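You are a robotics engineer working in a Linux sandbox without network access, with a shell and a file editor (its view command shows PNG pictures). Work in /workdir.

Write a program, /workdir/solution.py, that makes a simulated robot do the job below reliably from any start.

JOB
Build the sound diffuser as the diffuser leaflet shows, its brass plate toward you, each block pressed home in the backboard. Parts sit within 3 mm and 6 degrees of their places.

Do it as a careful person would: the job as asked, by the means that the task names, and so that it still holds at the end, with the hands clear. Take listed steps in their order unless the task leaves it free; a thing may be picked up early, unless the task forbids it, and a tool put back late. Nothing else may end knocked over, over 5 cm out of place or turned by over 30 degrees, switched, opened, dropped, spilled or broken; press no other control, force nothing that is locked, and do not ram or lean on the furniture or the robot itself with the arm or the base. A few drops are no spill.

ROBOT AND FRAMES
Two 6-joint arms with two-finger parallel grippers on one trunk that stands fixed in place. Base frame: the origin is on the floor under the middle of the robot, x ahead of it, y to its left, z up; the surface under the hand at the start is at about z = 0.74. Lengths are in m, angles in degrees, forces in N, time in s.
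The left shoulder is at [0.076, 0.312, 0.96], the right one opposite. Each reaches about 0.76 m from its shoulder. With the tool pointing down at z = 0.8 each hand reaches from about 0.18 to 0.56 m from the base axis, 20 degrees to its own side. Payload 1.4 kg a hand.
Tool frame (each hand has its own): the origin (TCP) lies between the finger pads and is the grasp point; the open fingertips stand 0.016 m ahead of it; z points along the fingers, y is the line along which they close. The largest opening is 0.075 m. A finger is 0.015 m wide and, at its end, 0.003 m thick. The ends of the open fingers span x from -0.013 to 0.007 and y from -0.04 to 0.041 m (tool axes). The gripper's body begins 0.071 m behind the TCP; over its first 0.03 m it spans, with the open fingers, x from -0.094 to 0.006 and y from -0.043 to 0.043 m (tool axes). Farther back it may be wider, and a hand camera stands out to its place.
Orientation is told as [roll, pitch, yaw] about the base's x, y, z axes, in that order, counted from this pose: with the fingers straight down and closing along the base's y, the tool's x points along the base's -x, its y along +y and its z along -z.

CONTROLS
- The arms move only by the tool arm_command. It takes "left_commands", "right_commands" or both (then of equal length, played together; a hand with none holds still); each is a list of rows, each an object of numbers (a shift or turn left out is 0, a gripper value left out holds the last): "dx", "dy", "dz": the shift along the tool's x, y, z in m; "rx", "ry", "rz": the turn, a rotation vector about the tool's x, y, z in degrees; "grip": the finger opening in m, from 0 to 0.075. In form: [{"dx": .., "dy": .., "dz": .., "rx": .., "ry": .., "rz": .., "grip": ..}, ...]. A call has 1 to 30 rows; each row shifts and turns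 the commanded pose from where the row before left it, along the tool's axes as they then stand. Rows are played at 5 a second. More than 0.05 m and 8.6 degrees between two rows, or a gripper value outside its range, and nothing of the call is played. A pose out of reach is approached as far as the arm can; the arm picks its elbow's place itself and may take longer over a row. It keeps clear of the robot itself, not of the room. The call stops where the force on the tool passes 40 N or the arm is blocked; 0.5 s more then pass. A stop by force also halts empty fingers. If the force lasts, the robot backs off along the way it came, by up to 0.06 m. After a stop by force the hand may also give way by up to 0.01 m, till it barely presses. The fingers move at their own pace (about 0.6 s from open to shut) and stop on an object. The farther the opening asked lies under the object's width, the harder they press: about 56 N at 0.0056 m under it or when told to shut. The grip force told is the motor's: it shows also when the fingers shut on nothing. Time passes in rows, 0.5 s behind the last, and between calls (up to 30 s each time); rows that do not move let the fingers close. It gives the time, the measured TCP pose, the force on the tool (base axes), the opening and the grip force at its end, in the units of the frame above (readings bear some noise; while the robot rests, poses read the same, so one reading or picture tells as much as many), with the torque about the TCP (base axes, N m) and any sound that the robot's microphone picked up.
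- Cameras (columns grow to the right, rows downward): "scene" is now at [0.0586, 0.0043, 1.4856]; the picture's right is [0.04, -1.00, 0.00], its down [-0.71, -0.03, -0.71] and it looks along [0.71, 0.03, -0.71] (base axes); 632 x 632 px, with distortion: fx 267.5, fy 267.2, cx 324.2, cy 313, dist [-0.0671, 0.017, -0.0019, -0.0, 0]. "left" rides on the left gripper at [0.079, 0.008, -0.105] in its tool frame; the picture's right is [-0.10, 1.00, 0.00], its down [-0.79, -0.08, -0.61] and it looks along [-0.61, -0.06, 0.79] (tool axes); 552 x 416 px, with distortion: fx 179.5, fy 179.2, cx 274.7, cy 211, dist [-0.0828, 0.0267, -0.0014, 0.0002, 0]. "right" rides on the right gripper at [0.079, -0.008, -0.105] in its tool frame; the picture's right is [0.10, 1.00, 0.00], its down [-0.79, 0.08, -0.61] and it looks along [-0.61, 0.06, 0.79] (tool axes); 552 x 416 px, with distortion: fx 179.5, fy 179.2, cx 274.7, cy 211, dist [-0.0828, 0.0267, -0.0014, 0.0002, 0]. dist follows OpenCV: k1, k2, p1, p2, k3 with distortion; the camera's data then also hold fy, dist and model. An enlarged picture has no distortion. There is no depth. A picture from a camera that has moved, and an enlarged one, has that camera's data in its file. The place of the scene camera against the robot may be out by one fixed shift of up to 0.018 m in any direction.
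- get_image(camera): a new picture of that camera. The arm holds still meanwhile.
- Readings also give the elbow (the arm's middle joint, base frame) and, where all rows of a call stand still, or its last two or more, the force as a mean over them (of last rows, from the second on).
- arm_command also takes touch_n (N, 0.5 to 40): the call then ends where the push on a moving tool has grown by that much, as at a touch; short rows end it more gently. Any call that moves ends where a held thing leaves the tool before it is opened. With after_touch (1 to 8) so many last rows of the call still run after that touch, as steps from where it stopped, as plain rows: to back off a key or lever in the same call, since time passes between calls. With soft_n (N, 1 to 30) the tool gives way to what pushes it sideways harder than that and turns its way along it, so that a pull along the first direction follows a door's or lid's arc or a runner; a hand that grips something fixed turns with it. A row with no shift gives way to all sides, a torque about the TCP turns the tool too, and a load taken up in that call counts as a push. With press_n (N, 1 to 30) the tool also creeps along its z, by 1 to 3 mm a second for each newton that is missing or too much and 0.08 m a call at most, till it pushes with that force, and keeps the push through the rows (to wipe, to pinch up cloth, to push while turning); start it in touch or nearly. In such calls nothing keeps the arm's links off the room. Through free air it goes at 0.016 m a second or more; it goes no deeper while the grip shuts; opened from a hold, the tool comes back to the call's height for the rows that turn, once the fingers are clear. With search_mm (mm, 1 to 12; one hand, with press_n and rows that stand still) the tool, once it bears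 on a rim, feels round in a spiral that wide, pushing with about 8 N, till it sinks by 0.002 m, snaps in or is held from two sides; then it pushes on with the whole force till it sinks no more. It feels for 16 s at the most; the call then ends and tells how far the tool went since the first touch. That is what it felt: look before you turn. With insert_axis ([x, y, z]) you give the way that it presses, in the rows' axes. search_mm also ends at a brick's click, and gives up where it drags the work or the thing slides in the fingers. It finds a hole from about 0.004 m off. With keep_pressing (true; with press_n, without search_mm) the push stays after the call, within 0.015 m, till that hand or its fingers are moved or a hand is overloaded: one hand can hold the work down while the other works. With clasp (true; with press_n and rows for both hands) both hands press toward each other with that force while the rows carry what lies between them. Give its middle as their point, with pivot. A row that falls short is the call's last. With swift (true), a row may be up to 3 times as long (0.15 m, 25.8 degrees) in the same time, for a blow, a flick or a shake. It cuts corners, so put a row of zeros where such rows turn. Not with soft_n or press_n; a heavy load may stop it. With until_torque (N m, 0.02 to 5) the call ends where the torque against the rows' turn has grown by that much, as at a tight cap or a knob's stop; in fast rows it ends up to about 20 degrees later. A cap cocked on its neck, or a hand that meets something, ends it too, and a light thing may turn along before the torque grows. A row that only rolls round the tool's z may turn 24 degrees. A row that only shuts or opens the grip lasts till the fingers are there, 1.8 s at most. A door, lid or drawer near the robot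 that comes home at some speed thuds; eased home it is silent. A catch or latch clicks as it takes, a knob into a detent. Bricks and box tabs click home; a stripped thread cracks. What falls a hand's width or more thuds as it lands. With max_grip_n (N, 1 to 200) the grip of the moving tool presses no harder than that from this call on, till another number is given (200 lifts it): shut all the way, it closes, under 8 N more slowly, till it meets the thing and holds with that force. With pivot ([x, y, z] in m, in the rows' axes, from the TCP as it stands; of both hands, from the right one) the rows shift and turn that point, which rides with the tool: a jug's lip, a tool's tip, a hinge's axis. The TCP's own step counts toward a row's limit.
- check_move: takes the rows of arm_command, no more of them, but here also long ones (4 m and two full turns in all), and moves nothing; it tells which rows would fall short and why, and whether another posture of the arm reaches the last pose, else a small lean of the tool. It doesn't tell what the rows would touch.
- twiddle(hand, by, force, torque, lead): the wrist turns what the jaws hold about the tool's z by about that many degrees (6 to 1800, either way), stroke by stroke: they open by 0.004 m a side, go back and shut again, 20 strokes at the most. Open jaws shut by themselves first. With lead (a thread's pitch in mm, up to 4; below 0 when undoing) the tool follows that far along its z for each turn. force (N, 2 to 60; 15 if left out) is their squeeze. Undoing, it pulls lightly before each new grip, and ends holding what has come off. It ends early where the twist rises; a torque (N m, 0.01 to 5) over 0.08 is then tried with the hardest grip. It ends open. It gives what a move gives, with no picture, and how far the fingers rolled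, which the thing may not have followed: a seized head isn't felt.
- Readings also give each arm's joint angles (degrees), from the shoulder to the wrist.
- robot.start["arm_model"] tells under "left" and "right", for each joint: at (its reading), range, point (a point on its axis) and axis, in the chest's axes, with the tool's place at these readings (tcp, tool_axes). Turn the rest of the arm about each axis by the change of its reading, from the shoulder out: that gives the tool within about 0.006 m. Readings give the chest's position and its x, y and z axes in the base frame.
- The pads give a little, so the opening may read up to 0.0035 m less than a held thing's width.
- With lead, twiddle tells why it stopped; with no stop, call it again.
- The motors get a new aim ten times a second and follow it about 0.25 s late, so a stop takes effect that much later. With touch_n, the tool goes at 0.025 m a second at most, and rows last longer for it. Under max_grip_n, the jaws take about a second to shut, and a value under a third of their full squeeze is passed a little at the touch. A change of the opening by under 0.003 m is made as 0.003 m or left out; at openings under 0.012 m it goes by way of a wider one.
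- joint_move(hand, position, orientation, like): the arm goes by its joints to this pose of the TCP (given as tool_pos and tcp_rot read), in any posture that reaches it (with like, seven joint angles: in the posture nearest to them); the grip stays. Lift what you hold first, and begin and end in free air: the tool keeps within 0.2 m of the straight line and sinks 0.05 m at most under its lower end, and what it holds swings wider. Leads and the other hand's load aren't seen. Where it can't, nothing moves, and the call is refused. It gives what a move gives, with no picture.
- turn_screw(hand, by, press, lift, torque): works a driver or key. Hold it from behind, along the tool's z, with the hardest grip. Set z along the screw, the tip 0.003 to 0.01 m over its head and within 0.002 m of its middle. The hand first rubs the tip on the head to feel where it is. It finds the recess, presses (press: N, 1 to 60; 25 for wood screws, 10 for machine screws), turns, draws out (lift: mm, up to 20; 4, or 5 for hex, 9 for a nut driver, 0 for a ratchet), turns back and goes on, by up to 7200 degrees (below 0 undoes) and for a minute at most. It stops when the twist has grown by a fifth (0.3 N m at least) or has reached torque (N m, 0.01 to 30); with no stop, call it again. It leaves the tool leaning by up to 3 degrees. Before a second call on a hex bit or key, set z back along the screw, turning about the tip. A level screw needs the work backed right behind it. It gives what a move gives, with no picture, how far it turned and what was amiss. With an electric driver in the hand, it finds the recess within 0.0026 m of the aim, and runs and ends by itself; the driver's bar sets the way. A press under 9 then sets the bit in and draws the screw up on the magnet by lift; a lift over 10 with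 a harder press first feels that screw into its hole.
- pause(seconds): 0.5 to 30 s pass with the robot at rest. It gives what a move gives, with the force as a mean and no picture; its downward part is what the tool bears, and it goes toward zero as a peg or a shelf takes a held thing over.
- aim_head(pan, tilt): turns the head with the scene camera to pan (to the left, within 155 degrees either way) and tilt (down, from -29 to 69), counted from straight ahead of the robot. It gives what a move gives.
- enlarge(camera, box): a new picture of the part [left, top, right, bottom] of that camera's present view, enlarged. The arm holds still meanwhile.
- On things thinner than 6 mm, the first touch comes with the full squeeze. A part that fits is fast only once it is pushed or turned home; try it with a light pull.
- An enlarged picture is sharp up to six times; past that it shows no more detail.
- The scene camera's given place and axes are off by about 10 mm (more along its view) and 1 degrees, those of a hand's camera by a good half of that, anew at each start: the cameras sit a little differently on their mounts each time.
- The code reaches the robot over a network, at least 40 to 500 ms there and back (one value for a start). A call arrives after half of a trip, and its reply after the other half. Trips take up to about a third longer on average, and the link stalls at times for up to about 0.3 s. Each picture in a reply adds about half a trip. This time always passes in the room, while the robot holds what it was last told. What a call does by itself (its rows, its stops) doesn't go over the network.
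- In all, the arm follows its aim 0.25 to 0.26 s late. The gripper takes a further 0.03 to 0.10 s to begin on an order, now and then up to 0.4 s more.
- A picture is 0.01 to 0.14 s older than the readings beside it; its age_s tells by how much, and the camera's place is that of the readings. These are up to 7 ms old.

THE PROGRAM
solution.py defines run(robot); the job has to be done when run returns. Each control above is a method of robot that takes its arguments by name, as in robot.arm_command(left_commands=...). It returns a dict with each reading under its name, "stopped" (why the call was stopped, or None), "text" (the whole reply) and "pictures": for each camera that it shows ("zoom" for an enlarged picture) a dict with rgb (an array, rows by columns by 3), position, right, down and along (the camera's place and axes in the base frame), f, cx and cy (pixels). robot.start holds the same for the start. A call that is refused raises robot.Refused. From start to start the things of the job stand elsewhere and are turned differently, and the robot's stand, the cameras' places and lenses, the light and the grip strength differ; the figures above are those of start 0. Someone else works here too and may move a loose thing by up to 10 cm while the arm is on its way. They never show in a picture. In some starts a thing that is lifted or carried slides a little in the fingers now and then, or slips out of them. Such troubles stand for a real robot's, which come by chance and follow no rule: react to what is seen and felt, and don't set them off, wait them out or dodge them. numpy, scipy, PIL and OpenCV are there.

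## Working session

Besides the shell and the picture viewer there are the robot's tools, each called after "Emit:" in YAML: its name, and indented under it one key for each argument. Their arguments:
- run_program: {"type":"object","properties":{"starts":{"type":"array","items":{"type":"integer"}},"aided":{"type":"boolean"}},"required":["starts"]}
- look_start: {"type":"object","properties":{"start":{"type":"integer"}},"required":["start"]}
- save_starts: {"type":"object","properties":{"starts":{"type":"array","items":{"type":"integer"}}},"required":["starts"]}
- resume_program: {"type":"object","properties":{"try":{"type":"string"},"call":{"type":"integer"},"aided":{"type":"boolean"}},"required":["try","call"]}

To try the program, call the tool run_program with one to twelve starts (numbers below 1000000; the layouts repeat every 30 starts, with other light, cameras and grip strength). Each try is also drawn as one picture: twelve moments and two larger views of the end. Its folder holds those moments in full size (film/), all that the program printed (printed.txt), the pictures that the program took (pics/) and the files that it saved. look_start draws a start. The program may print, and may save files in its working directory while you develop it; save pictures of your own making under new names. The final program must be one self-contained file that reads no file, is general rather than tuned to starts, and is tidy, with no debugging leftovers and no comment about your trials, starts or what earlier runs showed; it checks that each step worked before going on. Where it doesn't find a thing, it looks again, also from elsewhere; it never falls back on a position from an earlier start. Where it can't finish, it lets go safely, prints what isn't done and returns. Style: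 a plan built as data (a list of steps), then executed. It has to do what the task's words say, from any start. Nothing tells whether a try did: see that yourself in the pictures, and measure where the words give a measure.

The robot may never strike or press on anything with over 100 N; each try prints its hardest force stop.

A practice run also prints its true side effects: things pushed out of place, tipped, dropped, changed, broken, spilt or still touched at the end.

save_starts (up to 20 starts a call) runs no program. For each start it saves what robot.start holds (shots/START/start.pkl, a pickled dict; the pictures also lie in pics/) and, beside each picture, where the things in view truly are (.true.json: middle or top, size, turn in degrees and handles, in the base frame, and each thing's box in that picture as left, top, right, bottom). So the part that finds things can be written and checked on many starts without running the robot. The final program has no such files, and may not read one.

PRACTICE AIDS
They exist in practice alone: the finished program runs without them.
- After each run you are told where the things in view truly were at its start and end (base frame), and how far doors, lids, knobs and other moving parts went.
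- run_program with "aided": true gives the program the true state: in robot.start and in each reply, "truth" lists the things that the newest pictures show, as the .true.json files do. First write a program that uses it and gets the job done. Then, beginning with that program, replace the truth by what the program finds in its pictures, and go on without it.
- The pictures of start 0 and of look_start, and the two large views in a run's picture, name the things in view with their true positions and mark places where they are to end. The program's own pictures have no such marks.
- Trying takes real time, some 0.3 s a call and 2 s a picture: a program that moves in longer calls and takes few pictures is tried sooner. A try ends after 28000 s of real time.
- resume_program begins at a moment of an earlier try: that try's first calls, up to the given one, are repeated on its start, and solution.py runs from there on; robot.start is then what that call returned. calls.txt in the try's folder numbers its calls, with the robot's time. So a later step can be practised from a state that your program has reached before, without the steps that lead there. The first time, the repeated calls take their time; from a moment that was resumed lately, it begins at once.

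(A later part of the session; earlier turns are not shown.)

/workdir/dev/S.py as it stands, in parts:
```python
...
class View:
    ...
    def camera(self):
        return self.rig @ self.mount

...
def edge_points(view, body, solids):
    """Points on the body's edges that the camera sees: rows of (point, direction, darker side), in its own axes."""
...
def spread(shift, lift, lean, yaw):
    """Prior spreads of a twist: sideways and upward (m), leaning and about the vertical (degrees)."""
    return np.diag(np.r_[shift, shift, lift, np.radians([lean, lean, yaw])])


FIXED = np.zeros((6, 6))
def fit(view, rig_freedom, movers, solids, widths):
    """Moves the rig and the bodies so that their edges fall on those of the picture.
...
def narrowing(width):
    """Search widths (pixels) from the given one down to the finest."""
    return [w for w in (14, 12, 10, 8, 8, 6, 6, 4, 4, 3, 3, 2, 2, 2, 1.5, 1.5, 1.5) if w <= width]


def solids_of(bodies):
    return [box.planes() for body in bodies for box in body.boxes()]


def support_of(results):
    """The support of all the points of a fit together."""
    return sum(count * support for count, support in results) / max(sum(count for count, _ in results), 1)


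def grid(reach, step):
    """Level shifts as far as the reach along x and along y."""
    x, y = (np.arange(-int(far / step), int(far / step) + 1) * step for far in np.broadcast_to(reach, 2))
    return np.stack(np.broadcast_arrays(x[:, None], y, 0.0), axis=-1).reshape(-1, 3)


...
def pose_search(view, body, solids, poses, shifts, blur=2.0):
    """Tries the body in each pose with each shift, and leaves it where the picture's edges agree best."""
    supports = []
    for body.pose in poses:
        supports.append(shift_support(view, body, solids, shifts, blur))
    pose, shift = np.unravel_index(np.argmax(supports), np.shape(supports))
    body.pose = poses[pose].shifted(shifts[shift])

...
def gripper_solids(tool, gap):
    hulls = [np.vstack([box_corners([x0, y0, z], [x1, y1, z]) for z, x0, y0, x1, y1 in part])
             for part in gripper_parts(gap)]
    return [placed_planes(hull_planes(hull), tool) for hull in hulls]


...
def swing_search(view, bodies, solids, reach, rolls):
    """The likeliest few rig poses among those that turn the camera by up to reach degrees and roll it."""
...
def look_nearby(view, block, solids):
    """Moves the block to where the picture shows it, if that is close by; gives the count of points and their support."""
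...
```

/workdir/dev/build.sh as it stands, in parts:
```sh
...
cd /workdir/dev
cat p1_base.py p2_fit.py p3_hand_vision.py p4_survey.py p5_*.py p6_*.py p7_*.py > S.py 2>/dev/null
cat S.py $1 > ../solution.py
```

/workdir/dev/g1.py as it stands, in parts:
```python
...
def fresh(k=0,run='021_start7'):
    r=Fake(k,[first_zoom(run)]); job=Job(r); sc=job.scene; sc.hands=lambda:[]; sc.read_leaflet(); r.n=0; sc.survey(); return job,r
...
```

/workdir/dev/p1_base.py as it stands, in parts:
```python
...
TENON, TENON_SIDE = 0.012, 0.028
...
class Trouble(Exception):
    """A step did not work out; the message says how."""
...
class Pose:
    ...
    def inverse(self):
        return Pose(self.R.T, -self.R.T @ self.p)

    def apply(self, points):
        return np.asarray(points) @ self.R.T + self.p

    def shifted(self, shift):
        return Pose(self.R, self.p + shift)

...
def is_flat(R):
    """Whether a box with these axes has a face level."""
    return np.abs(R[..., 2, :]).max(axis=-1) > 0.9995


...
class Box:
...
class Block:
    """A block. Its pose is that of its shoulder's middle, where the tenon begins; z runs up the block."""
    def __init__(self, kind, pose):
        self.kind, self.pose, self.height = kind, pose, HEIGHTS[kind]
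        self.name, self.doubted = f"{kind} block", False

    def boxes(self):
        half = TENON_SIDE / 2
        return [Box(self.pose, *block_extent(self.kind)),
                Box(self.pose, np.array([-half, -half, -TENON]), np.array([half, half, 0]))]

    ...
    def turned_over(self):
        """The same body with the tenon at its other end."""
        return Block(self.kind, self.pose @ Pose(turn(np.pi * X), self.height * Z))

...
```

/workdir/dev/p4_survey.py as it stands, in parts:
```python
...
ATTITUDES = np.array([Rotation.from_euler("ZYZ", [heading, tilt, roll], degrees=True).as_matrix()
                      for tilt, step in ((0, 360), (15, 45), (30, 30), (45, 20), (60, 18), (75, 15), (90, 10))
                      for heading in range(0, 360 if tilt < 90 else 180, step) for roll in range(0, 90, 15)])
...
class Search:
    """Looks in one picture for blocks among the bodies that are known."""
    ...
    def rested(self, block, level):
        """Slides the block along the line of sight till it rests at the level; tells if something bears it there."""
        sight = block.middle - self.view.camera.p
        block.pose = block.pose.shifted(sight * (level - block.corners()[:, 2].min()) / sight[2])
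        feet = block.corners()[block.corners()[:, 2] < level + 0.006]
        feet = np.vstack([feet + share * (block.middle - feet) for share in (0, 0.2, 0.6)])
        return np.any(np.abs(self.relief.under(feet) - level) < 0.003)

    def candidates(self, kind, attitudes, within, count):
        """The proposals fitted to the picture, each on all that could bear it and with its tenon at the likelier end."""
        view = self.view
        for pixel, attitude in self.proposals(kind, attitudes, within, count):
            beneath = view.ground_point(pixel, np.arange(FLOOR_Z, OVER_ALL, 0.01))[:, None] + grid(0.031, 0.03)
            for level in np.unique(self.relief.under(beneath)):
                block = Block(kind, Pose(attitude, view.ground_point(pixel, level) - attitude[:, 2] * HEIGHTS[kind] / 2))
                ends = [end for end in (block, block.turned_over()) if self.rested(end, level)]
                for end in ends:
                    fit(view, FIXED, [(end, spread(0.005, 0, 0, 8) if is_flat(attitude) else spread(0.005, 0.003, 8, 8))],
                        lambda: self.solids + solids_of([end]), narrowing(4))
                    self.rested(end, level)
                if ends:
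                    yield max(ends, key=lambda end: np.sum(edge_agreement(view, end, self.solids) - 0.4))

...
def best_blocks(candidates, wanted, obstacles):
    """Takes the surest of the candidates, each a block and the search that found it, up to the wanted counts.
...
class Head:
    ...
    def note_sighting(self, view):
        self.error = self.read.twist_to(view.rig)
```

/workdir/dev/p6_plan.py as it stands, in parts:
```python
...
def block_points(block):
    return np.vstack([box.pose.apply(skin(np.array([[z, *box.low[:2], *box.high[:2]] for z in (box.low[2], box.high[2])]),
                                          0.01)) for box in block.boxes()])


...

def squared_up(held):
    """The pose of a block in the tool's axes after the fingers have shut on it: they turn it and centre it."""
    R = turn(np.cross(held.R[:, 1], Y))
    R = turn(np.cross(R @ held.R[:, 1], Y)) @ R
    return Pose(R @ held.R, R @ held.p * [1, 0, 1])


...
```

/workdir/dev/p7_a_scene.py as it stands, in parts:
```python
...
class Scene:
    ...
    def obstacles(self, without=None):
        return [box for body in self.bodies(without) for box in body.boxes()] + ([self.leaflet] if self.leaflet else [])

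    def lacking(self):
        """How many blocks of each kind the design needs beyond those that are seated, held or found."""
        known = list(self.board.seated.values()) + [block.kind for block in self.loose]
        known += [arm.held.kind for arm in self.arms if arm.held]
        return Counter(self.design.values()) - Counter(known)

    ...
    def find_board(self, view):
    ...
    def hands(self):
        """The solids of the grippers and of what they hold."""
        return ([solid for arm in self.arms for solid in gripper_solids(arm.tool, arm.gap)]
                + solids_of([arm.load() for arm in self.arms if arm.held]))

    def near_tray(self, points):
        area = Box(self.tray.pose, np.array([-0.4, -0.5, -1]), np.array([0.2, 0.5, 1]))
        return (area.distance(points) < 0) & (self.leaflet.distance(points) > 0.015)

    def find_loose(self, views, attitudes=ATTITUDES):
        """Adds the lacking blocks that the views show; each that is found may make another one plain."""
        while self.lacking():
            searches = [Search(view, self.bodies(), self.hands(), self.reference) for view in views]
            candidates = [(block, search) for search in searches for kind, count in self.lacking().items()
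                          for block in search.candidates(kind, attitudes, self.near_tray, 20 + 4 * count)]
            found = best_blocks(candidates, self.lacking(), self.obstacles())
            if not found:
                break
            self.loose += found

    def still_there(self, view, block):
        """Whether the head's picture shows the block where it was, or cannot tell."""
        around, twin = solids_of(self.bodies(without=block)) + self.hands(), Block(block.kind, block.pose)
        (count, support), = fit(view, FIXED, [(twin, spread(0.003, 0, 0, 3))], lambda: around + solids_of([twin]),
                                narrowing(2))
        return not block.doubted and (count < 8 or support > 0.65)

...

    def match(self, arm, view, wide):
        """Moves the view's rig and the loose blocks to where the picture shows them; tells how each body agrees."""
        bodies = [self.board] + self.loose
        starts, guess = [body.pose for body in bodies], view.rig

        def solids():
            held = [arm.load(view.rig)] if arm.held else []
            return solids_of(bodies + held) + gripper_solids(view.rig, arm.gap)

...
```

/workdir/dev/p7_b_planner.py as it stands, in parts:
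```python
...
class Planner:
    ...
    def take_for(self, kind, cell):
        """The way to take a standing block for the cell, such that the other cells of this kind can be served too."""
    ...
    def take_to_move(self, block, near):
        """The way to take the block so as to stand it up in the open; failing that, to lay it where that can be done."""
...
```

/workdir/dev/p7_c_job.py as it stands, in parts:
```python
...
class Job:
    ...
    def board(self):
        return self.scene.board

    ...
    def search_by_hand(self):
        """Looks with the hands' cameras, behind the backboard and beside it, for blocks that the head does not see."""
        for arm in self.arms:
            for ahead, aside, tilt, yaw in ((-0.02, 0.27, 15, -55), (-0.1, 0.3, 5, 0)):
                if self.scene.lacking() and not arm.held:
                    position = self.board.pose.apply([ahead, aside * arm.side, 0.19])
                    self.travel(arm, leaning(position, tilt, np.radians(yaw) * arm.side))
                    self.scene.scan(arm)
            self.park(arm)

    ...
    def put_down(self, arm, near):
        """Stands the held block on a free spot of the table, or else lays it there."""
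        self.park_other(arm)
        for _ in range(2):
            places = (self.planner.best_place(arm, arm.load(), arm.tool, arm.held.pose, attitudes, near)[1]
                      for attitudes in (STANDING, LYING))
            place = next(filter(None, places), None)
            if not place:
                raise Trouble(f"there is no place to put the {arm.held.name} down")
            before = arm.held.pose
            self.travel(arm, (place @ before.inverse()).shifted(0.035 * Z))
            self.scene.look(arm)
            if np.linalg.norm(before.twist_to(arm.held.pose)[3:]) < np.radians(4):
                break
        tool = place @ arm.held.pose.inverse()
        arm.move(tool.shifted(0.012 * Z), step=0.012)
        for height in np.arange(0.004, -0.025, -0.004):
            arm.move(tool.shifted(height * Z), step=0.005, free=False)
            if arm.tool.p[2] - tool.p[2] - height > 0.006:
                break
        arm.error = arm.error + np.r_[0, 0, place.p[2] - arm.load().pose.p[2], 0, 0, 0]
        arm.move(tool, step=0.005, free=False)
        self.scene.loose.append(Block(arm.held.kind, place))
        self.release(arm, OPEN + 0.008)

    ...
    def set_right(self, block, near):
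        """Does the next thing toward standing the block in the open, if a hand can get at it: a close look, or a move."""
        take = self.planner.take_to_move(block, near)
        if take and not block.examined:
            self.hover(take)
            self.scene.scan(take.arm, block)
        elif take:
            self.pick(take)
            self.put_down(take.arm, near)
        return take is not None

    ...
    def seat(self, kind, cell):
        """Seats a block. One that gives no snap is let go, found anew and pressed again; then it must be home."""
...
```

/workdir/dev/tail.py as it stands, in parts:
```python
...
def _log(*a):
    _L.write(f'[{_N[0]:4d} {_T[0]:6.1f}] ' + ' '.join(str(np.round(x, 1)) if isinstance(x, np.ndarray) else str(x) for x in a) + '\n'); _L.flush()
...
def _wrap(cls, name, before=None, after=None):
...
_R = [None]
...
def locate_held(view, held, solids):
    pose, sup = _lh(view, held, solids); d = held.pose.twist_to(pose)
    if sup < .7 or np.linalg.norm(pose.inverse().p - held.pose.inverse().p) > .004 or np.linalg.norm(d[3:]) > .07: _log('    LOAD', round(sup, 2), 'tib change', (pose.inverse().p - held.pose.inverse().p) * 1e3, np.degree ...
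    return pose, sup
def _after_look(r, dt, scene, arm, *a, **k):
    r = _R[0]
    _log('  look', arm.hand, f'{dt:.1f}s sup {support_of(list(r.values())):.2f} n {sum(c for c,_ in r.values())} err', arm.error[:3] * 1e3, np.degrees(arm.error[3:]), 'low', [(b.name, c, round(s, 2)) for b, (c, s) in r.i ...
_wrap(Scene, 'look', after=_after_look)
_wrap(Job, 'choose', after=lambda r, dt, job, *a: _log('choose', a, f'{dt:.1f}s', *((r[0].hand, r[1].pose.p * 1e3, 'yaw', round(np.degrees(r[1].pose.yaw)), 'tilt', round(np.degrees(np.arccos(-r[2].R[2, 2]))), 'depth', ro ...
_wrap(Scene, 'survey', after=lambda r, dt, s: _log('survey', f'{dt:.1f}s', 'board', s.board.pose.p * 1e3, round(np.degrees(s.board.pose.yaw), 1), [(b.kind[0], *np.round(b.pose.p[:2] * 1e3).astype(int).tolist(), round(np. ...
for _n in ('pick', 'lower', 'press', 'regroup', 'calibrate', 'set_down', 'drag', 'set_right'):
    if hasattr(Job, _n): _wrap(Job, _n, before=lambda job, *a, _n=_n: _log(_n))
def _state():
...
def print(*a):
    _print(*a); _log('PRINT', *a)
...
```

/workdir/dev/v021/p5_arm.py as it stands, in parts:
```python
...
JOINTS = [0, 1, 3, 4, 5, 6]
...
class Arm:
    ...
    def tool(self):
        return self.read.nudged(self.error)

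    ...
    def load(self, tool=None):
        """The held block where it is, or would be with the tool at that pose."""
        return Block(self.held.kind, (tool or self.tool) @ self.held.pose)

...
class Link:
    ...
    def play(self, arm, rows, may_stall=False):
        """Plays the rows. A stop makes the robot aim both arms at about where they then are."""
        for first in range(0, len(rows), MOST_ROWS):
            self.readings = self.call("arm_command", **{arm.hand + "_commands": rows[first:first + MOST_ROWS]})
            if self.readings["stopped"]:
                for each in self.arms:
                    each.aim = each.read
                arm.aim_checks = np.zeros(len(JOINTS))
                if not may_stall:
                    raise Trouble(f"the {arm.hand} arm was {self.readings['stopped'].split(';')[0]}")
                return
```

```bash
cd /workdir/dev; python3 - <<'EOF'
import re
def sub(path, old, new, count=1):
    s = open(path).read()
    assert s.count(old) >= 1, (path, old)
    open(path, 'w').write(s.replace(old, new, count))

sub('p1_base.py', '''        self.name, self.doubted = f"{kind} block", False

    def boxes(self):
        half = TENON''', '''        self.name = f"{kind} block"
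        self.doubted = self.examined = self.put_down = False

    def boxes(self):
        half = TENON''')
sub('p1_base.py', '''    def boxes(self):
        return [Box(self.pose, self.low, self.high)] + [block''', '''    def bears(self, block):
        """Whether some part of the block is over the backboard."""
        points = self.pose.inverse().apply(block_points(block))
        return np.all(np.abs(points[:, :2]) < self.high[:2], axis=1).any()

    def boxes(self):
        return [Box(self.pose, self.low, self.high)] + [block''')

sub('p6_plan.py', '''def squared_up(held):''', '''def slant_cost(tool):
    """What it costs that the fingers do not point straight down and that the hand is turned to one side."""
    return (np.arccos(np.clip(-tool.R[2, 2], -1, 1)) / np.radians(45)) ** 4 + 0.5 * tool.yaw ** 2


def squared_up(held):''')

sub('p4_survey.py', '''                ends = [end for end in (block, block.turned_over()) if self.rested(end, level)]
                for end in ends:
                    fit(view, FIXED, [(end, spread(0.005, 0, 0, 8) if is_flat(attitude) else spread(0.005, 0.003, 8, 8))],
                        lambda: self.solids + solids_of([end]), narrowing(4))
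                    self.rested(end, level)
                if ends:
''', '''                ends = [self.fitted(end) for end in (block, block.turned_over()) if self.rested(end, level)]
                if ends:
''')
sub('p4_survey.py', '''    def candidates(self, kind, attitudes, within, count):''', '''    def fitted(self, block):
        freedom = spread(0.005, 0, 0, 8) if is_flat(block.pose.R) else spread(0.005, 0.004, 8, 8)
        fit(self.view, FIXED, [(block, freedom)], lambda: self.solids + solids_of([block]), narrowing(4))
        return block

    def near(self, block):
        """A block like this one, close by, that fits the picture best."""
        twin = Block(block.kind, block.pose)
        pose_search(self.view, twin, self.solids, [block.pose], grid(0.0121, 0.0015))
        return self.fitted(twin)

    def candidates(self, kind, attitudes, within, count):''')

sub('p5_arm.py', '''                arm.aim_checks = np.zeros(len(JOINTS))
                if not may_stall:
                    raise Trouble(f"the {arm.hand} arm was {self.readings['stopped'].split(';')[0]}")
                return
''', '''                arm.aim_checks = np.zeros(len(JOINTS))
            if arm.held and not arm.grips_block:
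                raise Trouble(f"the {arm.held.name} has slipped out of the {arm.hand} hand")
            if self.readings["stopped"] and may_stall:
                return
            if self.readings["stopped"]:
                raise Trouble(f"the {arm.hand} arm was {self.readings['stopped'].split(';')[0]}")
''')

s = open('p7_a_scene.py').read()
a = s.index('    def find_loose(')
b = s.index('    def still_there(')
s = s[:a] + '''    def in_sockets(self, kind):
        """The ways in which a block of the kind could stand in a free socket."""
        return [Block(kind, self.board.seat(cell).shifted(height * Z)) for cell in self.design
                if cell not in self.board.seated for height in (0.001, 0.005, 0.009)]

    def find_loose(self, views, attitudes=ATTITUDES, like=None):
        """Adds the lacking blocks that the views show, or only one that is about where the given block was."""
        def within(points):
            return np.linalg.norm(points - like.middle, axis=-1) < 0.07 if like else self.near_tray(points)

        found = True
        while found and self.lacking():
            wanted, candidates = Counter([like.kind]) if like else self.lacking(), []
            for view in views:
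                search = Search(view, self.bodies(), self.hands(), self.reference)
                blocks = [search.near(like)] if like else []
                for kind, count in wanted.items():
                    blocks += [*search.candidates(kind, attitudes, within, 20 + 4 * count), *self.in_sockets(kind)]
                candidates += [(block, search) for block in blocks]
            found = best_blocks(candidates, wanted, self.obstacles())
            self.loose += found
            if like:
                break

''' + s[b:]
a = s.index('    def match(')
s = s[:a] + '''    def check_diffuser(self):
        view = self.head.view(self.board.pose.p + 0.03 * Z, 0.2)
        self.find_board(view)
        blocks = self.board.blocks()
        for (row, column), block in zip(self.board.seated, blocks):
            edges = edge_agreement(view, block, solids_of(other for other in blocks if other is not block))
            if len(edges) >= 10 and edges.mean() < 0.35:
                raise Trouble(f"the {block.name} of row {row + 1}, column {column + 1} does not show in its place")

    def seen_by_hand(self, arm, view):
        """All that can hide an edge from the hand's camera."""
        held = [arm.load(view.rig)] if arm.held else []
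        return solids_of([self.board] + self.loose + held) + gripper_solids(view.rig, arm.gap)

    def match(self, arm, view, wide):
        """Moves the view's rig and the loose blocks to where the picture shows them; tells how each body agrees."""
        bodies, solids = [self.board] + self.loose, functools.partial(self.seen_by_hand, arm, view)
        starts, guess = [body.pose for body in bodies], view.rig
        movers = [(self.board, FIXED)] + [
            (block, spread(0.002, 0, 0, 1.5) if is_flat(block.pose.R) else spread(0.003, 0.003, 3, 3))
            for block in self.loose]
        tries = []
        for reach, rolls, count in ((2.5, (0,), 1), (11, (-6, -3, 0, 3, 6), 3))[wide:]:
            view.rig = guess
            for rig in swing_search(view, bodies, solids(), reach, rolls)[:count]:
                view.rig = rig
                results = fit(view, spread(0.012, 0.012, 3, 3), movers, solids, narrowing(10))
                tries.append((support_of(results), view.rig, [body.pose for body in bodies], results))
                for body, pose in zip(bodies, starts):
                    body.pose = pose
            support, view.rig, poses, results = max(tries, key=lambda entry: entry[0])
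            if support > 0.62:
                break
        if support < 0.5:
            view.rig = guess
            raise Trouble(f"the {arm.hand} hand's picture does not show the things where they were")
        results = dict(zip(bodies, results))
        for body, pose in zip(bodies, poses):
            if results[body][1] > 0.55:
                body.pose = pose
            elif results[body][0] >= 10 and body is not self.board:
                results[body] = max(results[body], look_nearby(view, body, solids), key=lambda result: result[1])
        return results

    def place_hand(self, arm, view, target, wide):
        """Matches the hand's picture, and makes sure that the target and all that shows well are where they were."""
        for wide in (False, True)[wide:]:
            astray = [body for body, (count, support) in self.match(arm, view, wide).items()
                      if (count >= 10 and support < 0.45 if body is target else count >= 20 and support < 0.35
                          and not body.doubted)]
            if not astray:
                return
        astray[0].doubted = True
        raise Trouble(f"the {astray[0].name} is not where it was")

    def look(self, arm, target=None, wide=False):
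        """Corrects the tool's pose, the things near it and the held block from a picture of the hand's camera."""
        view, read = arm.view()
        solids = self.seen_by_hand(arm, view)
        if target or sum(len(edge_points(view, body, solids)) for body in [self.board] + self.loose) > 60:
            self.place_hand(arm, view, target, wide)
            arm.note_sighting(read, view.rig)
        if arm.held:
            around = solids_of([self.board] + self.loose) + gripper_solids(view.rig, arm.gap)
            pose, support = locate_held(view, arm.held, around)
            arm.held.doubted = support < 0.4
            if support > 0.5:
                arm.held.pose = pose
        return view

    def examine(self, arm, block):
        """Finds the block anew with the hand's camera, which shows better than the head's how it lies."""
        self.loose.remove(block)
        count = len(self.loose)
        self.find_loose([self.look(arm, wide=True)], like=block)
        if len(self.loose) == count:
            self.loose.append(block)
        self.loose[-1].examined = True
'''
open('p7_a_scene.py', 'w').write(s)

sub('p7_c_job.py', 'self.scene.scan(arm)', 'self.scene.find_loose([self.scene.look(arm, wide=True)])')
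sub('p7_c_job.py', 'self.scene.scan(take.arm, block)', 'self.scene.examine(take.arm, block)')
sub('p7_c_job.py', '''        self.scene.loose.append(Block(arm.held.kind, place))
''', '''        block = Block(arm.held.kind, place)
        block.examined = block.put_down = True
        self.scene.loose.append(block)
''')

sub('tail.py', '''_wrap(Job, 'choose', after=lambda r, dt, job, *a: _log('choose', a, f'{dt:.1f}s', *((r[0].hand, r[1].pose.p * 1e3, 'yaw', round(np.degrees(r[1].pose.yaw)), 'tilt', round(np.degrees(np.arccos(-r[2].R[2, 2]))), 'depth', round((r[1].height - r[2].p[2]) * 1e3)) if r else ('none',))))
_wrap(Scene, 'survey', after=lambda r, dt, s: _log('survey', f'{dt:.1f}s', 'board', s.board.pose.p * 1e3, round(np.degrees(s.board.pose.yaw), 1), [(b.kind[0], *np.round(b.pose.p[:2] * 1e3).astype(int).tolist(), round(np.degrees(b.pose.yaw))) if b.pose.R[2, 2] > .999 else (b.kind[0], 'FALLEN', np.round(b.middle * 1e3).astype(int).tolist(), np.round(b.pose.R[:, 2], 2).tolist()) for b in s.loose]))
for _n in ('pick', 'lower', 'press', 'regroup', 'calibrate', 'set_down', 'drag', 'set_right'):
''', '''def _b(b): return (b.kind[0], *np.round(b.pose.p * 1e3).astype(int).tolist(), round(np.degrees(b.pose.yaw))) if b.pose.R[2, 2] > .999 else (b.kind[0], 'FALLEN', np.round(b.middle * 1e3).astype(int).tolist(), np.round(b.pose.R[:, 2], 2).tolist())
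def _t(t): return f'yaw {np.degrees(t.yaw):.0f} slant {np.degrees(np.arccos(-t.R[2, 2])):.0f} z {np.round(t.R[:, 2], 2).tolist()}'
def _take(r): return (r.arm.hand, _b(r.block), _t(r.pose @ r.grip), 'tib', r.grip.p * 1e3, 'open', r.opening, f'cost {r.cost:.1f}') if r else ('none',)
_wrap(Planner, 'take_for', after=lambda r, dt, job, *a: _log('choose', a, f'{dt:.1f}s', *_take(r)))
_wrap(Planner, 'take_to_move', after=lambda r, dt, job, b, near: _log('take_to_move', _b(b), f'{dt:.1f}s', *_take(r)))
_wrap(Scene, 'survey', after=lambda r, dt, s: _log('survey', f'{dt:.1f}s', 'board', s.board.pose.p * 1e3, round(np.degrees(s.board.pose.yaw), 1), [_b(b) for b in s.loose], 'lacking', dict(s.lacking())))
_wrap(Scene, 'examine', after=lambda r, dt, s, arm, b: _log('examine', f'{dt:.1f}s', _b(b), '->', _b(s.loose[-1]), 'KEPT' * (s.loose[-1] is b)))
_wrap(Scene, 'find_loose', before=lambda s, *a, **k: setattr(s, '_n', len(s.loose)), after=lambda r, dt, s, *a, **k: _log(' find_loose', f'{dt:.1f}s', [_b(b) for b in s.loose[s._n:]]))
_wrap(Job, 'put_down', after=lambda r, dt, j, *a: _log('put at', _b(j.scene.loose[-1])))
_ea = edge_agreement
def _check(scene):
    global edge_agreement
    def ea(view, block, solids):
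        e = _ea(view, block, solids); _log('  check', _b(block), len(e), round(float(e.mean()), 2) if len(e) else None); return e
    edge_agreement = ea
_wrap(Scene, 'check_diffuser', before=_check)
for _n in ('pick', 'lower', 'press', 'regroup', 'calibrate', 'put_down', 'drag', 'set_right', 'search_by_hand', 'give_up'):
''')
sub('tail.py', "    r = _R[0]\n", "    r, _R[0] = _R[0] or {}, None\n")
EOF
./build.sh tail.py; python3 -c "import S"; cat g1.py; cat h1.py; cat e11.py; cat dd.py
```

```text
from S import *
import S,glob,json,pickle,time,sys
np.set_printoptions(precision=1,suppress=True,linewidth=200)
TRUE=[('short',.45,.22,-93),('tall',.61,-.29,-93),('medium',.53,-.215,-91),('tall',.51,.295,-90),('short',.45,-.215,-89),('medium',.45,.145,-83),('extra tall',.53,.22,-86),('short',.53,.145,-88),('extra tall',.51,-.365,-83),('tall',.45,-.29,-94),('short',.61,.145,-95),('extra tall',.61,.22,-88),('medium',.61,-.215,-96),('tall',.53,-.29,-97)]
def pic(f):
    j=json.load(open(f)); j['rgb']=cv2.imread(f[:-5]+'.png')[...,::-1].copy(); return j
class Fake:
    Refused=Exception
    def __init__(s,k,pics): s.start=pickle.load(open(f'../shots/{k}/start.pkl','rb'));s.pics=pics;s.n=0
    def aim_head(s,**k): return dict(text='')
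    def get_image(s,camera): return dict(s.start,text='')
    def enlarge(s,camera,box): s.n+=1; return {'pictures':{'zoom':s.pics[0]},'text':''}
def first_zoom(run): return pic(sorted(glob.glob(f'../runs/{run}/pics/*_zoom.json'))[0])
def fresh(k=0,run='021_start7'):
    r=Fake(k,[first_zoom(run)]); job=Job(r); sc=job.scene; sc.hands=lambda:[]; sc.read_leaflet(); r.n=0; sc.survey(); return job,r
if __name__=='__main__':
  seen=set()
  for run in sorted(glob.glob('../runs/01[5-9]_*')+glob.glob('../runs/02*'))[::-1]:
    run=run.split('/')[-1]; k=int(run.split('start')[1])
    if k in seen: continue
    seen.add(k); t=time.time(); job,r=fresh(k%30,run); sc=job.scene; W=np.array([.52,-.035])-sc.board.pose.p[:2]
    e=[min((np.r_[(b.pose.p[:2]+W-[x,y])*1e3,(np.degrees(b.pose.yaw)-yaw+45)%90-45] for kk,x,y,yaw in TRUE if kk==b.kind),key=lambda v:np.linalg.norm(v[:2])) for b in sc.loose]
    print(run,len(sc.loose),sum(b.standing for b in sc.loose),'views',r.n,f'{time.time()-t:.1f}s','max',np.abs(e).max(0),'rms',np.sqrt(np.mean(np.square(e),0)))
from dd import *
from g1 import Fake
from g2 import centre
F={**pickle.load(open('found0.pkl','rb')),**pickle.load(open('found1.pkl','rb'))}
def job_for(d):
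    job=Job(Fake(0,[])); sc=scene_of(d); sc.arms=job.arms; job.scene=sc; W=Pose(np.eye(3),offset(d))
    for b in sc.bodies()+[sc.leaflet]: b.pose=W@b.pose
    return job,W
def desc(job,b,take,near):
    if not take: return 'NONE'
    T=take.pose@take.grip; grip=squared_up(take.grip.inverse()).inverse(); start=T@grip.inverse()
    for name,A in (('stand',STANDING),('lie',LYING)):
        c,goal=job.best_place(take.arm,b,grip,start,A,near)
        if goal: break
    G=goal@grip
    return f"{take.arm.hand} cost {take.cost:.1f} open {take.opening} skew {np.degrees(np.arccos(min(1,take.grip.R[1,1]))):.0f} yaw {np.degrees(T.yaw):.0f} tilt {np.degrees(np.arccos(-T.R[2,2]))*np.sign(T.R[2,0]*-1):.0f} -> {name} {goal.p[:2]} yaw {np.degrees(G.yaw):.0f} tilt {np.degrees(np.arccos(-G.R[2,2]))*np.sign(G.R[2,0]*-1):.0f} cost {c:.1f}"
if __name__=='__main__':
  for s,i,d in records():
    if s not in eval(sys.argv[1]): continue
    old=[p for k,R,p in F[s,i-1]] if i else []
    new=[(k,R,p) for k,R,p in F[s,i] if not any(np.allclose(p,q) for q in old)]
    job,W=job_for(d); B=[Block(k,W@Pose(R,p)) for k,R,p in new]; job.scene.loose+=B
    for b in B:
        t0=time.time(); take=job.plan_move(b,0.0)
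        print(s,i,b.kind[0],b.middle,'tilt',round(np.degrees(np.arccos(np.clip(b.pose.R[2,2],-1,1)))),'head',round(np.degrees(np.arctan2(b.pose.R[1,2],b.pose.R[0,2]))),'|',desc(job,b,take,0.0),f'{time.time()-t0:.0f}s',flush=True)


import pickle, time, traceback
_L = open('log.txt', 'w'); _P = []; _N = [0]; _T = [0.0]; _TRUTH = [None]
def _log(*a):
    _L.write(f'[{_N[0]:4d} {_T[0]:6.1f}] ' + ' '.join(str(np.round(x, 1)) if isinstance(x, np.ndarray) else str(x) for x in a) + '\n'); _L.flush()
_HOME = np.array([(.45,.22),(.61,-.29),(.53,-.215),(.51,.295),(.45,-.215),(.45,.145),(.53,.22),(.53,.145),(.51,-.365),(.45,-.29),(.61,.145),(.61,.22),(.61,-.215),(.53,-.29)])
_SEEN = []; _B = [np.array([.52, -.035])]
def _odd(truth):
    j = _JOB[0]
    for t in truth:
        c = np.array(t.get('centre', [9, 9, 9]))
        if 'backboard' in t['name'] and np.linalg.norm(c[:2] - _B[0]) > .003:
            _B[0] = c[:2]; _log('ODD', t['name'], t['centre'], t['yaw'])
        if 'block' not in t['name']: continue
        if np.linalg.norm(_HOME - c[:2], axis=1).min() < .002 and t['tilt'] < 3: continue
        if any(a.held and np.linalg.norm(a.read.p - c) < .075 and t['name'].startswith(a.held.kind) for a in j.arms): continue
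        if abs(c[0] - _B[0][0]) < .06 and abs(c[1] - _B[0][1]) < .1 and t['tilt'] < 3 and t['foot_top_z'][0] < .763: continue
        if any(np.linalg.norm(c - s) < .002 for s in _SEEN): continue
        _SEEN.append(c); _log('ODD', t['name'], t['centre'], 'yaw', t['yaw'], 'tilt', t['tilt'])
class _Rec:
    def __init__(s, r): s._r = r; s.start = r.start; s.Refused = r.Refused
    def __getattr__(s, name):
        def call(**kw):
            out = getattr(s._r, name)(**kw); _N[0] += 1; _T[0] = out.get('time_s', _T[0])
            if out.get('truth') and name == 'enlarge': _TRUTH[0] = out['truth']; _odd(out['truth'])
            heard = [l for l in out['text'].split('\n') if 'heard' in l]
            if heard or out.get('stopped'): _log('   !!', name, heard, out.get('stopped'))
            return out
        return call
def _wrap(cls, name, before=None, after=None):
    f = getattr(cls, name)
    def g(*a, **k):
        if before: before(*a, **k)
        t = time.process_time()
        r = f(*a, **k)
        if after: after(r, time.process_time() - t, *a, **k)
        return r
    setattr(cls, name, g)
_JOB = [None]
def _held(arm):
    if not arm.held: return ''
    j = _JOB[0].scene; b = arm.load(); loc = j.board.pose.inverse() @ b.pose
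    off = min((loc.p - cell_offset(c) for c in j.design), key=lambda v: np.linalg.norm(v[:2]))
    return f'held off {np.round(off*1e3,1)} rot {np.round(np.degrees(turn_vector(loc.R)),1)} tcp-in-block {np.round(arm.held.pose.inverse().p*1e3,1)}'
_wrap(Arm, 'move', after=lambda r, dt, arm, *p, **k: _log('  move', arm.hand, len(p), 'to', p[-1].p * 1e3, 'miss', (arm.tool.p - p[-1].p) * 1e3, 'F', arm.force, 'gap', arm.gap, _held(arm)))
_wrap(Arm, 'push', after=lambda r, dt, arm, p, *f, **k: _log('  push', len(f), np.array(f[-1]), 'F', arm.force, 'T', np.array(arm.reply[arm.hand + '_ft_torque']) * 10, _held(arm)))
_wrap(Arm, 'set_grip', after=lambda r, dt, arm, g: _log('  grip', g, arm.gap, arm.reply[arm.hand + '_finger_force'], 'F', arm.force))
_M = []
def _before_move(arm, *p, **k): arm._b = arm.angles
def _after_move(r, dt, arm, *p, **k):
    _M.append(dict(n=_N[0], hand=arm.hand, before=arm._b, after=arm.angles, aimed=arm.kinematics.inverse([arm.aim], arm.angles)[0][0], held=arm.held and arm.held.kind, count=len(p), miss=arm.tool.p - p[-1].p, lag=arm.lag.copy(), **k))
_wrap(Arm, 'move', _before_move, _after_move)
_R = [None]
_wrap(Scene, 'match', after=lambda r, dt, *a: _R.__setitem__(0, r))
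_lh = locate_held
def locate_held(view, held, solids):
    pose, sup = _lh(view, held, solids); d = held.pose.twist_to(pose)
    if sup < .7 or np.linalg.norm(pose.inverse().p - held.pose.inverse().p) > .004 or np.linalg.norm(d[3:]) > .07: _log('    LOAD', round(sup, 2), 'tib change', (pose.inverse().p - held.pose.inverse().p) * 1e3, np.degrees(d[3:]))
    return pose, sup
def _after_look(r, dt, scene, arm, *a, **k):
    r = _R[0]
    _log('  look', arm.hand, f'{dt:.1f}s sup {support_of(list(r.values())):.2f} n {sum(c for c,_ in r.values())} err', arm.error[:3] * 1e3, np.degrees(arm.error[3:]), 'low', [(b.name, c, round(s, 2)) for b, (c, s) in r.items() if c > 5 and s < .55], _held(arm))
_wrap(Scene, 'look', after=_after_look)
_wrap(Job, 'choose', after=lambda r, dt, job, *a: _log('choose', a, f'{dt:.1f}s', *((r[0].hand, r[1].pose.p * 1e3, 'yaw', round(np.degrees(r[1].pose.yaw)), 'tilt', round(np.degrees(np.arccos(-r[2].R[2, 2]))), 'depth', round((r[1].height - r[2].p[2]) * 1e3)) if r else ('none',))))
_wrap(Scene, 'survey', after=lambda r, dt, s: _log('survey', f'{dt:.1f}s', 'board', s.board.pose.p * 1e3, round(np.degrees(s.board.pose.yaw), 1), [(b.kind[0], *np.round(b.pose.p[:2] * 1e3).astype(int).tolist(), round(np.degrees(b.pose.yaw))) if b.pose.R[2, 2] > .999 else (b.kind[0], 'FALLEN', np.round(b.middle * 1e3).astype(int).tolist(), np.round(b.pose.R[:, 2], 2).tolist()) for b in s.loose]))
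for _n in ('pick', 'lower', 'press', 'regroup', 'calibrate', 'set_down', 'drag', 'set_right'):
    if hasattr(Job, _n): _wrap(Job, _n, before=lambda job, *a, _n=_n: _log(_n))
def _state():
    j = _JOB[0].scene
    return dict(n=_N[0], board=(j.board.pose.R, j.board.pose.p), tray=(j.tray.pose.R, j.tray.pose.p), seated=dict(j.board.seated), design=j.design, reference=j.reference, leaflet=j.leaflet.pose.p,
                loose=[(b.kind, b.pose.R, b.pose.p) for b in j.loose], truth=_TRUTH[0], head_error=j.head.error)
_view = Arm.view
def _view2(arm):
    view, read = _view(arm)
    _P.append(dict(_state(), hand=arm.hand, f=view.f, centre=view.centre, read=(read.R, read.p), error=arm.error, mount=(arm.mount.R, arm.mount.p), gap=arm.gap,
                   held=arm.held and (arm.held.kind, arm.held.pose.R, arm.held.pose.p)))
    return view, read
Arm.view = _view2
_wrap(Job, '__init__', after=lambda r, dt, job, robot: _JOB.__setitem__(0, job))
_print = print
def print(*a):
    _print(*a); _log('PRINT', *a)
_MAIN = [run]
def run(robot):
    try:
        _MAIN[0](_Rec(robot))
    except Exception:
        _log(traceback.format_exc()); raise
    finally:
        pickle.dump(_P, open('looks.pkl', 'wb')); pickle.dump(_M, open('moves.pkl', 'wb'))

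_MODE = [([0.2533, 0.4756, 0.9669], 0), ([0.2548, 0.4764, 1.0127], 3), ([0.2518, 0.4744, 0.9676], 6), ([0.2829, 0.1762, 0.9961], 9)]
_normal = _MAIN[0]
def _drops(robot):
    K = next((K for p, K in _MODE if np.linalg.norm(np.array(p) - robot.start['left_tool_pos']) < .002), None)
    if K is None: return _normal(robot)
    rng = np.random.default_rng(K); job = Job(robot); scene = job.scene; out = []; extra = []
    job.work_through(preparation(job)); job.work_through(assembly(job)[:K])
    obstacles = scene.obstacles; scene.obstacles = lambda without=None: obstacles(without) + extra
    def shot(view, **k): return dict(rgb=view.rgb.astype(np.uint8), f=view.f, centre=view.centre, rig=(view.rig.R, view.rig.p), mount=(view.mount.R, view.mount.p), **k)
    drops = 0
    for n in range(16):
        cells = [c for c, k in scene.design.items() if c not in scene.board.seated and any(b.kind == k for b in scene.loose)]
        if not cells or drops >= 8: break
        cell = cells[rng.integers(len(cells))]; kind = scene.design[cell]
        for b in scene.loose + [scene.board]: b.doubted = True
        try:
            choice = job.choose(kind, cell)
            if not choice: continue
            arm = choice[0]; job.pick(*choice)
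            goal = (scene.board.seat(cell) @ arm.held.pose.inverse()).shifted((job.gates(cell)[0][0] + .02) * Z)
            way = route(arm.tool, goal, np.vstack([gripper_points(SIDE, arm.side), block_points(arm.held)]), Relief(scene.obstacles(), CLEAR))
            arm.move(way[0], step=.025, rests=0)
            fine = [a.nudged(a.twist_to(b) * t) for a, b in zip(way, way[1:]) for t in np.arange(1, 5) / 4]
            k = int(rng.uniform(0.05, 1) * (len(fine) - 1))
            arm.move(*fine[max(k, 0) % 2:k + 1:2], step=.025, rests=0); arm.held = None
            arm.move(fine[min(k + 1, len(fine) - 1)].shifted(.004 * Z), step=.015, grip=.06); drops += 1
            arm.move(arm.tool.shifted(.04 * Z))
        except Trouble as t:
            print('drop trouble', t)
        try:
            for a in job.arms: a.held = None; a.set_grip(.06)
            job.clear_view()
            heads = [shot(scene.head.view(WORK_MIDDLE, .62))]; truth = _TRUTH[0]
            T = [t for t in truth if 'block' in t['name']]
            W = np.array([.52, -.035]) - scene.board.pose.p[:2]
            scene.loose = [b for b in scene.loose if any(t['name'] == b.name and t['tilt'] < 2 and np.linalg.norm(b.pose.p[:2] + W - t['centre'][:2]) < .008 for t in T)]
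            mine = [b.pose.p[:2] + W for b in scene.loose + scene.board.blocks()]
            odd = [t for t in T if t['tilt'] > 2 or not mine or np.linalg.norm(np.array(mine) - t['centre'][:2], axis=1).min() > .008]
            extra[:] = [Box(upright(*(t['centre'][:2] - W), 0, 0), np.array([-r, -r, .74]), np.array([r, r, t['foot_top_z'][1]])) for t in odd for r in [.025 if t['tilt'] < 3 else max(t['size']) / 2 + .008]]
            heads += [shot(scene.head.view(scene.tray.pose.p + s * .24 * Y, .32)) for s in (1, -1)]
            rec = dict(_state(), truth=truth, odd=odd, heads=heads, hands=[]); out.append(rec)
            if n % 2:
                arm = job.arms[rng.integers(2)]; s = arm.side; x, y = scene.board.pose.p[:2]
                for pose in (leaning([x - .02, y + .27 * s, .96], 15, -.96 * s), leaning([.42, .28 * s, .96], 5, 0)):
                    job.travel(arm, pose); view, read = arm.view(); guess = view.rig
                    try: scene.match(arm, view, False)
                    except Trouble: pass
                    rec['hands'].append(shot(view, hand=arm.hand, gap=arm.gap, guess=(guess.R, guess.p)))
                job.park(arm)
        except Trouble as t:
            print('view trouble', t)
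        pickle.dump(out, open('drops.pkl', 'wb'))
_MAIN[0] = _drops
from S import *
import S,pickle,time,sys
from viz import overlay,save
from replay import scene_of
np.set_printoptions(precision=2,suppress=True,linewidth=200)
def shot(h,spacing=4.5): return View(dict(rgb=h['rgb'],f=h['f'],cx=h['centre'][0],cy=h['centre'][1]),Pose(*h['rig']),Pose(*h['mount']),spacing)
def records():
    for s in (7,13,14,15,16):
        for i,d in enumerate(pickle.load(open(f'../runs/020_start{s}/drops.pkl','rb'))): yield s,i,d
def offset(d): return np.r_[np.array([.519,-.035])-d['board'][1][:2],0]
```

```bash
cd /workdir/dev; export OMP_NUM_THREADS=1 OPENBLAS_NUM_THREADS=1; python3 - <<'EOF'
from g1 import *
for k,run in ((7,'021_start7'),(9,'021_start9')):
    t=time.time(); job,r=fresh(k,run); print(len(job.scene.loose), job.scene.lacking(), time.time()-t)
    t=time.time(); take=job.planner.take_for('short',(0,1)); print(take.arm.hand, take.block.pose.p, time.time()-t)
    b=take.block; t=time.time(); take=job.planner.take_to_move(b,0.0); print(take and (take.arm.hand,take.cost,take.grip.p), time.time()-t)
    print([job.board.bears(b) for b in job.scene.loose])
EOF
python3 -m pyflakes S.py 2>/dev/null || echo nopyflakes
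```

```text
14 Counter() 6.237101078033447
left [0.6 0.1 0.8] 0.16726279258728027
('left', np.float64(15.976987880299657), array([-0.,  0.,  0.])) 0.47231411933898926
[np.False_, np.False_, np.False_, np.False_, np.False_, np.False_, np.False_, np.False_, np.False_, np.False_, np.False_, np.False_, np.False_, np.False_]
14 Counter() 5.993503570556641
left [0.6 0.1 0.8] 0.16443920135498047
('left', np.float64(23.8334345679829), array([-0.,  0.,  0.])) 0.38628268241882324
[np.False_, np.False_, np.False_, np.False_, np.False_, np.False_, np.False_, np.False_, np.False_, np.False_, np.False_, np.False_, np.False_, np.False_]
nopyflakes
```

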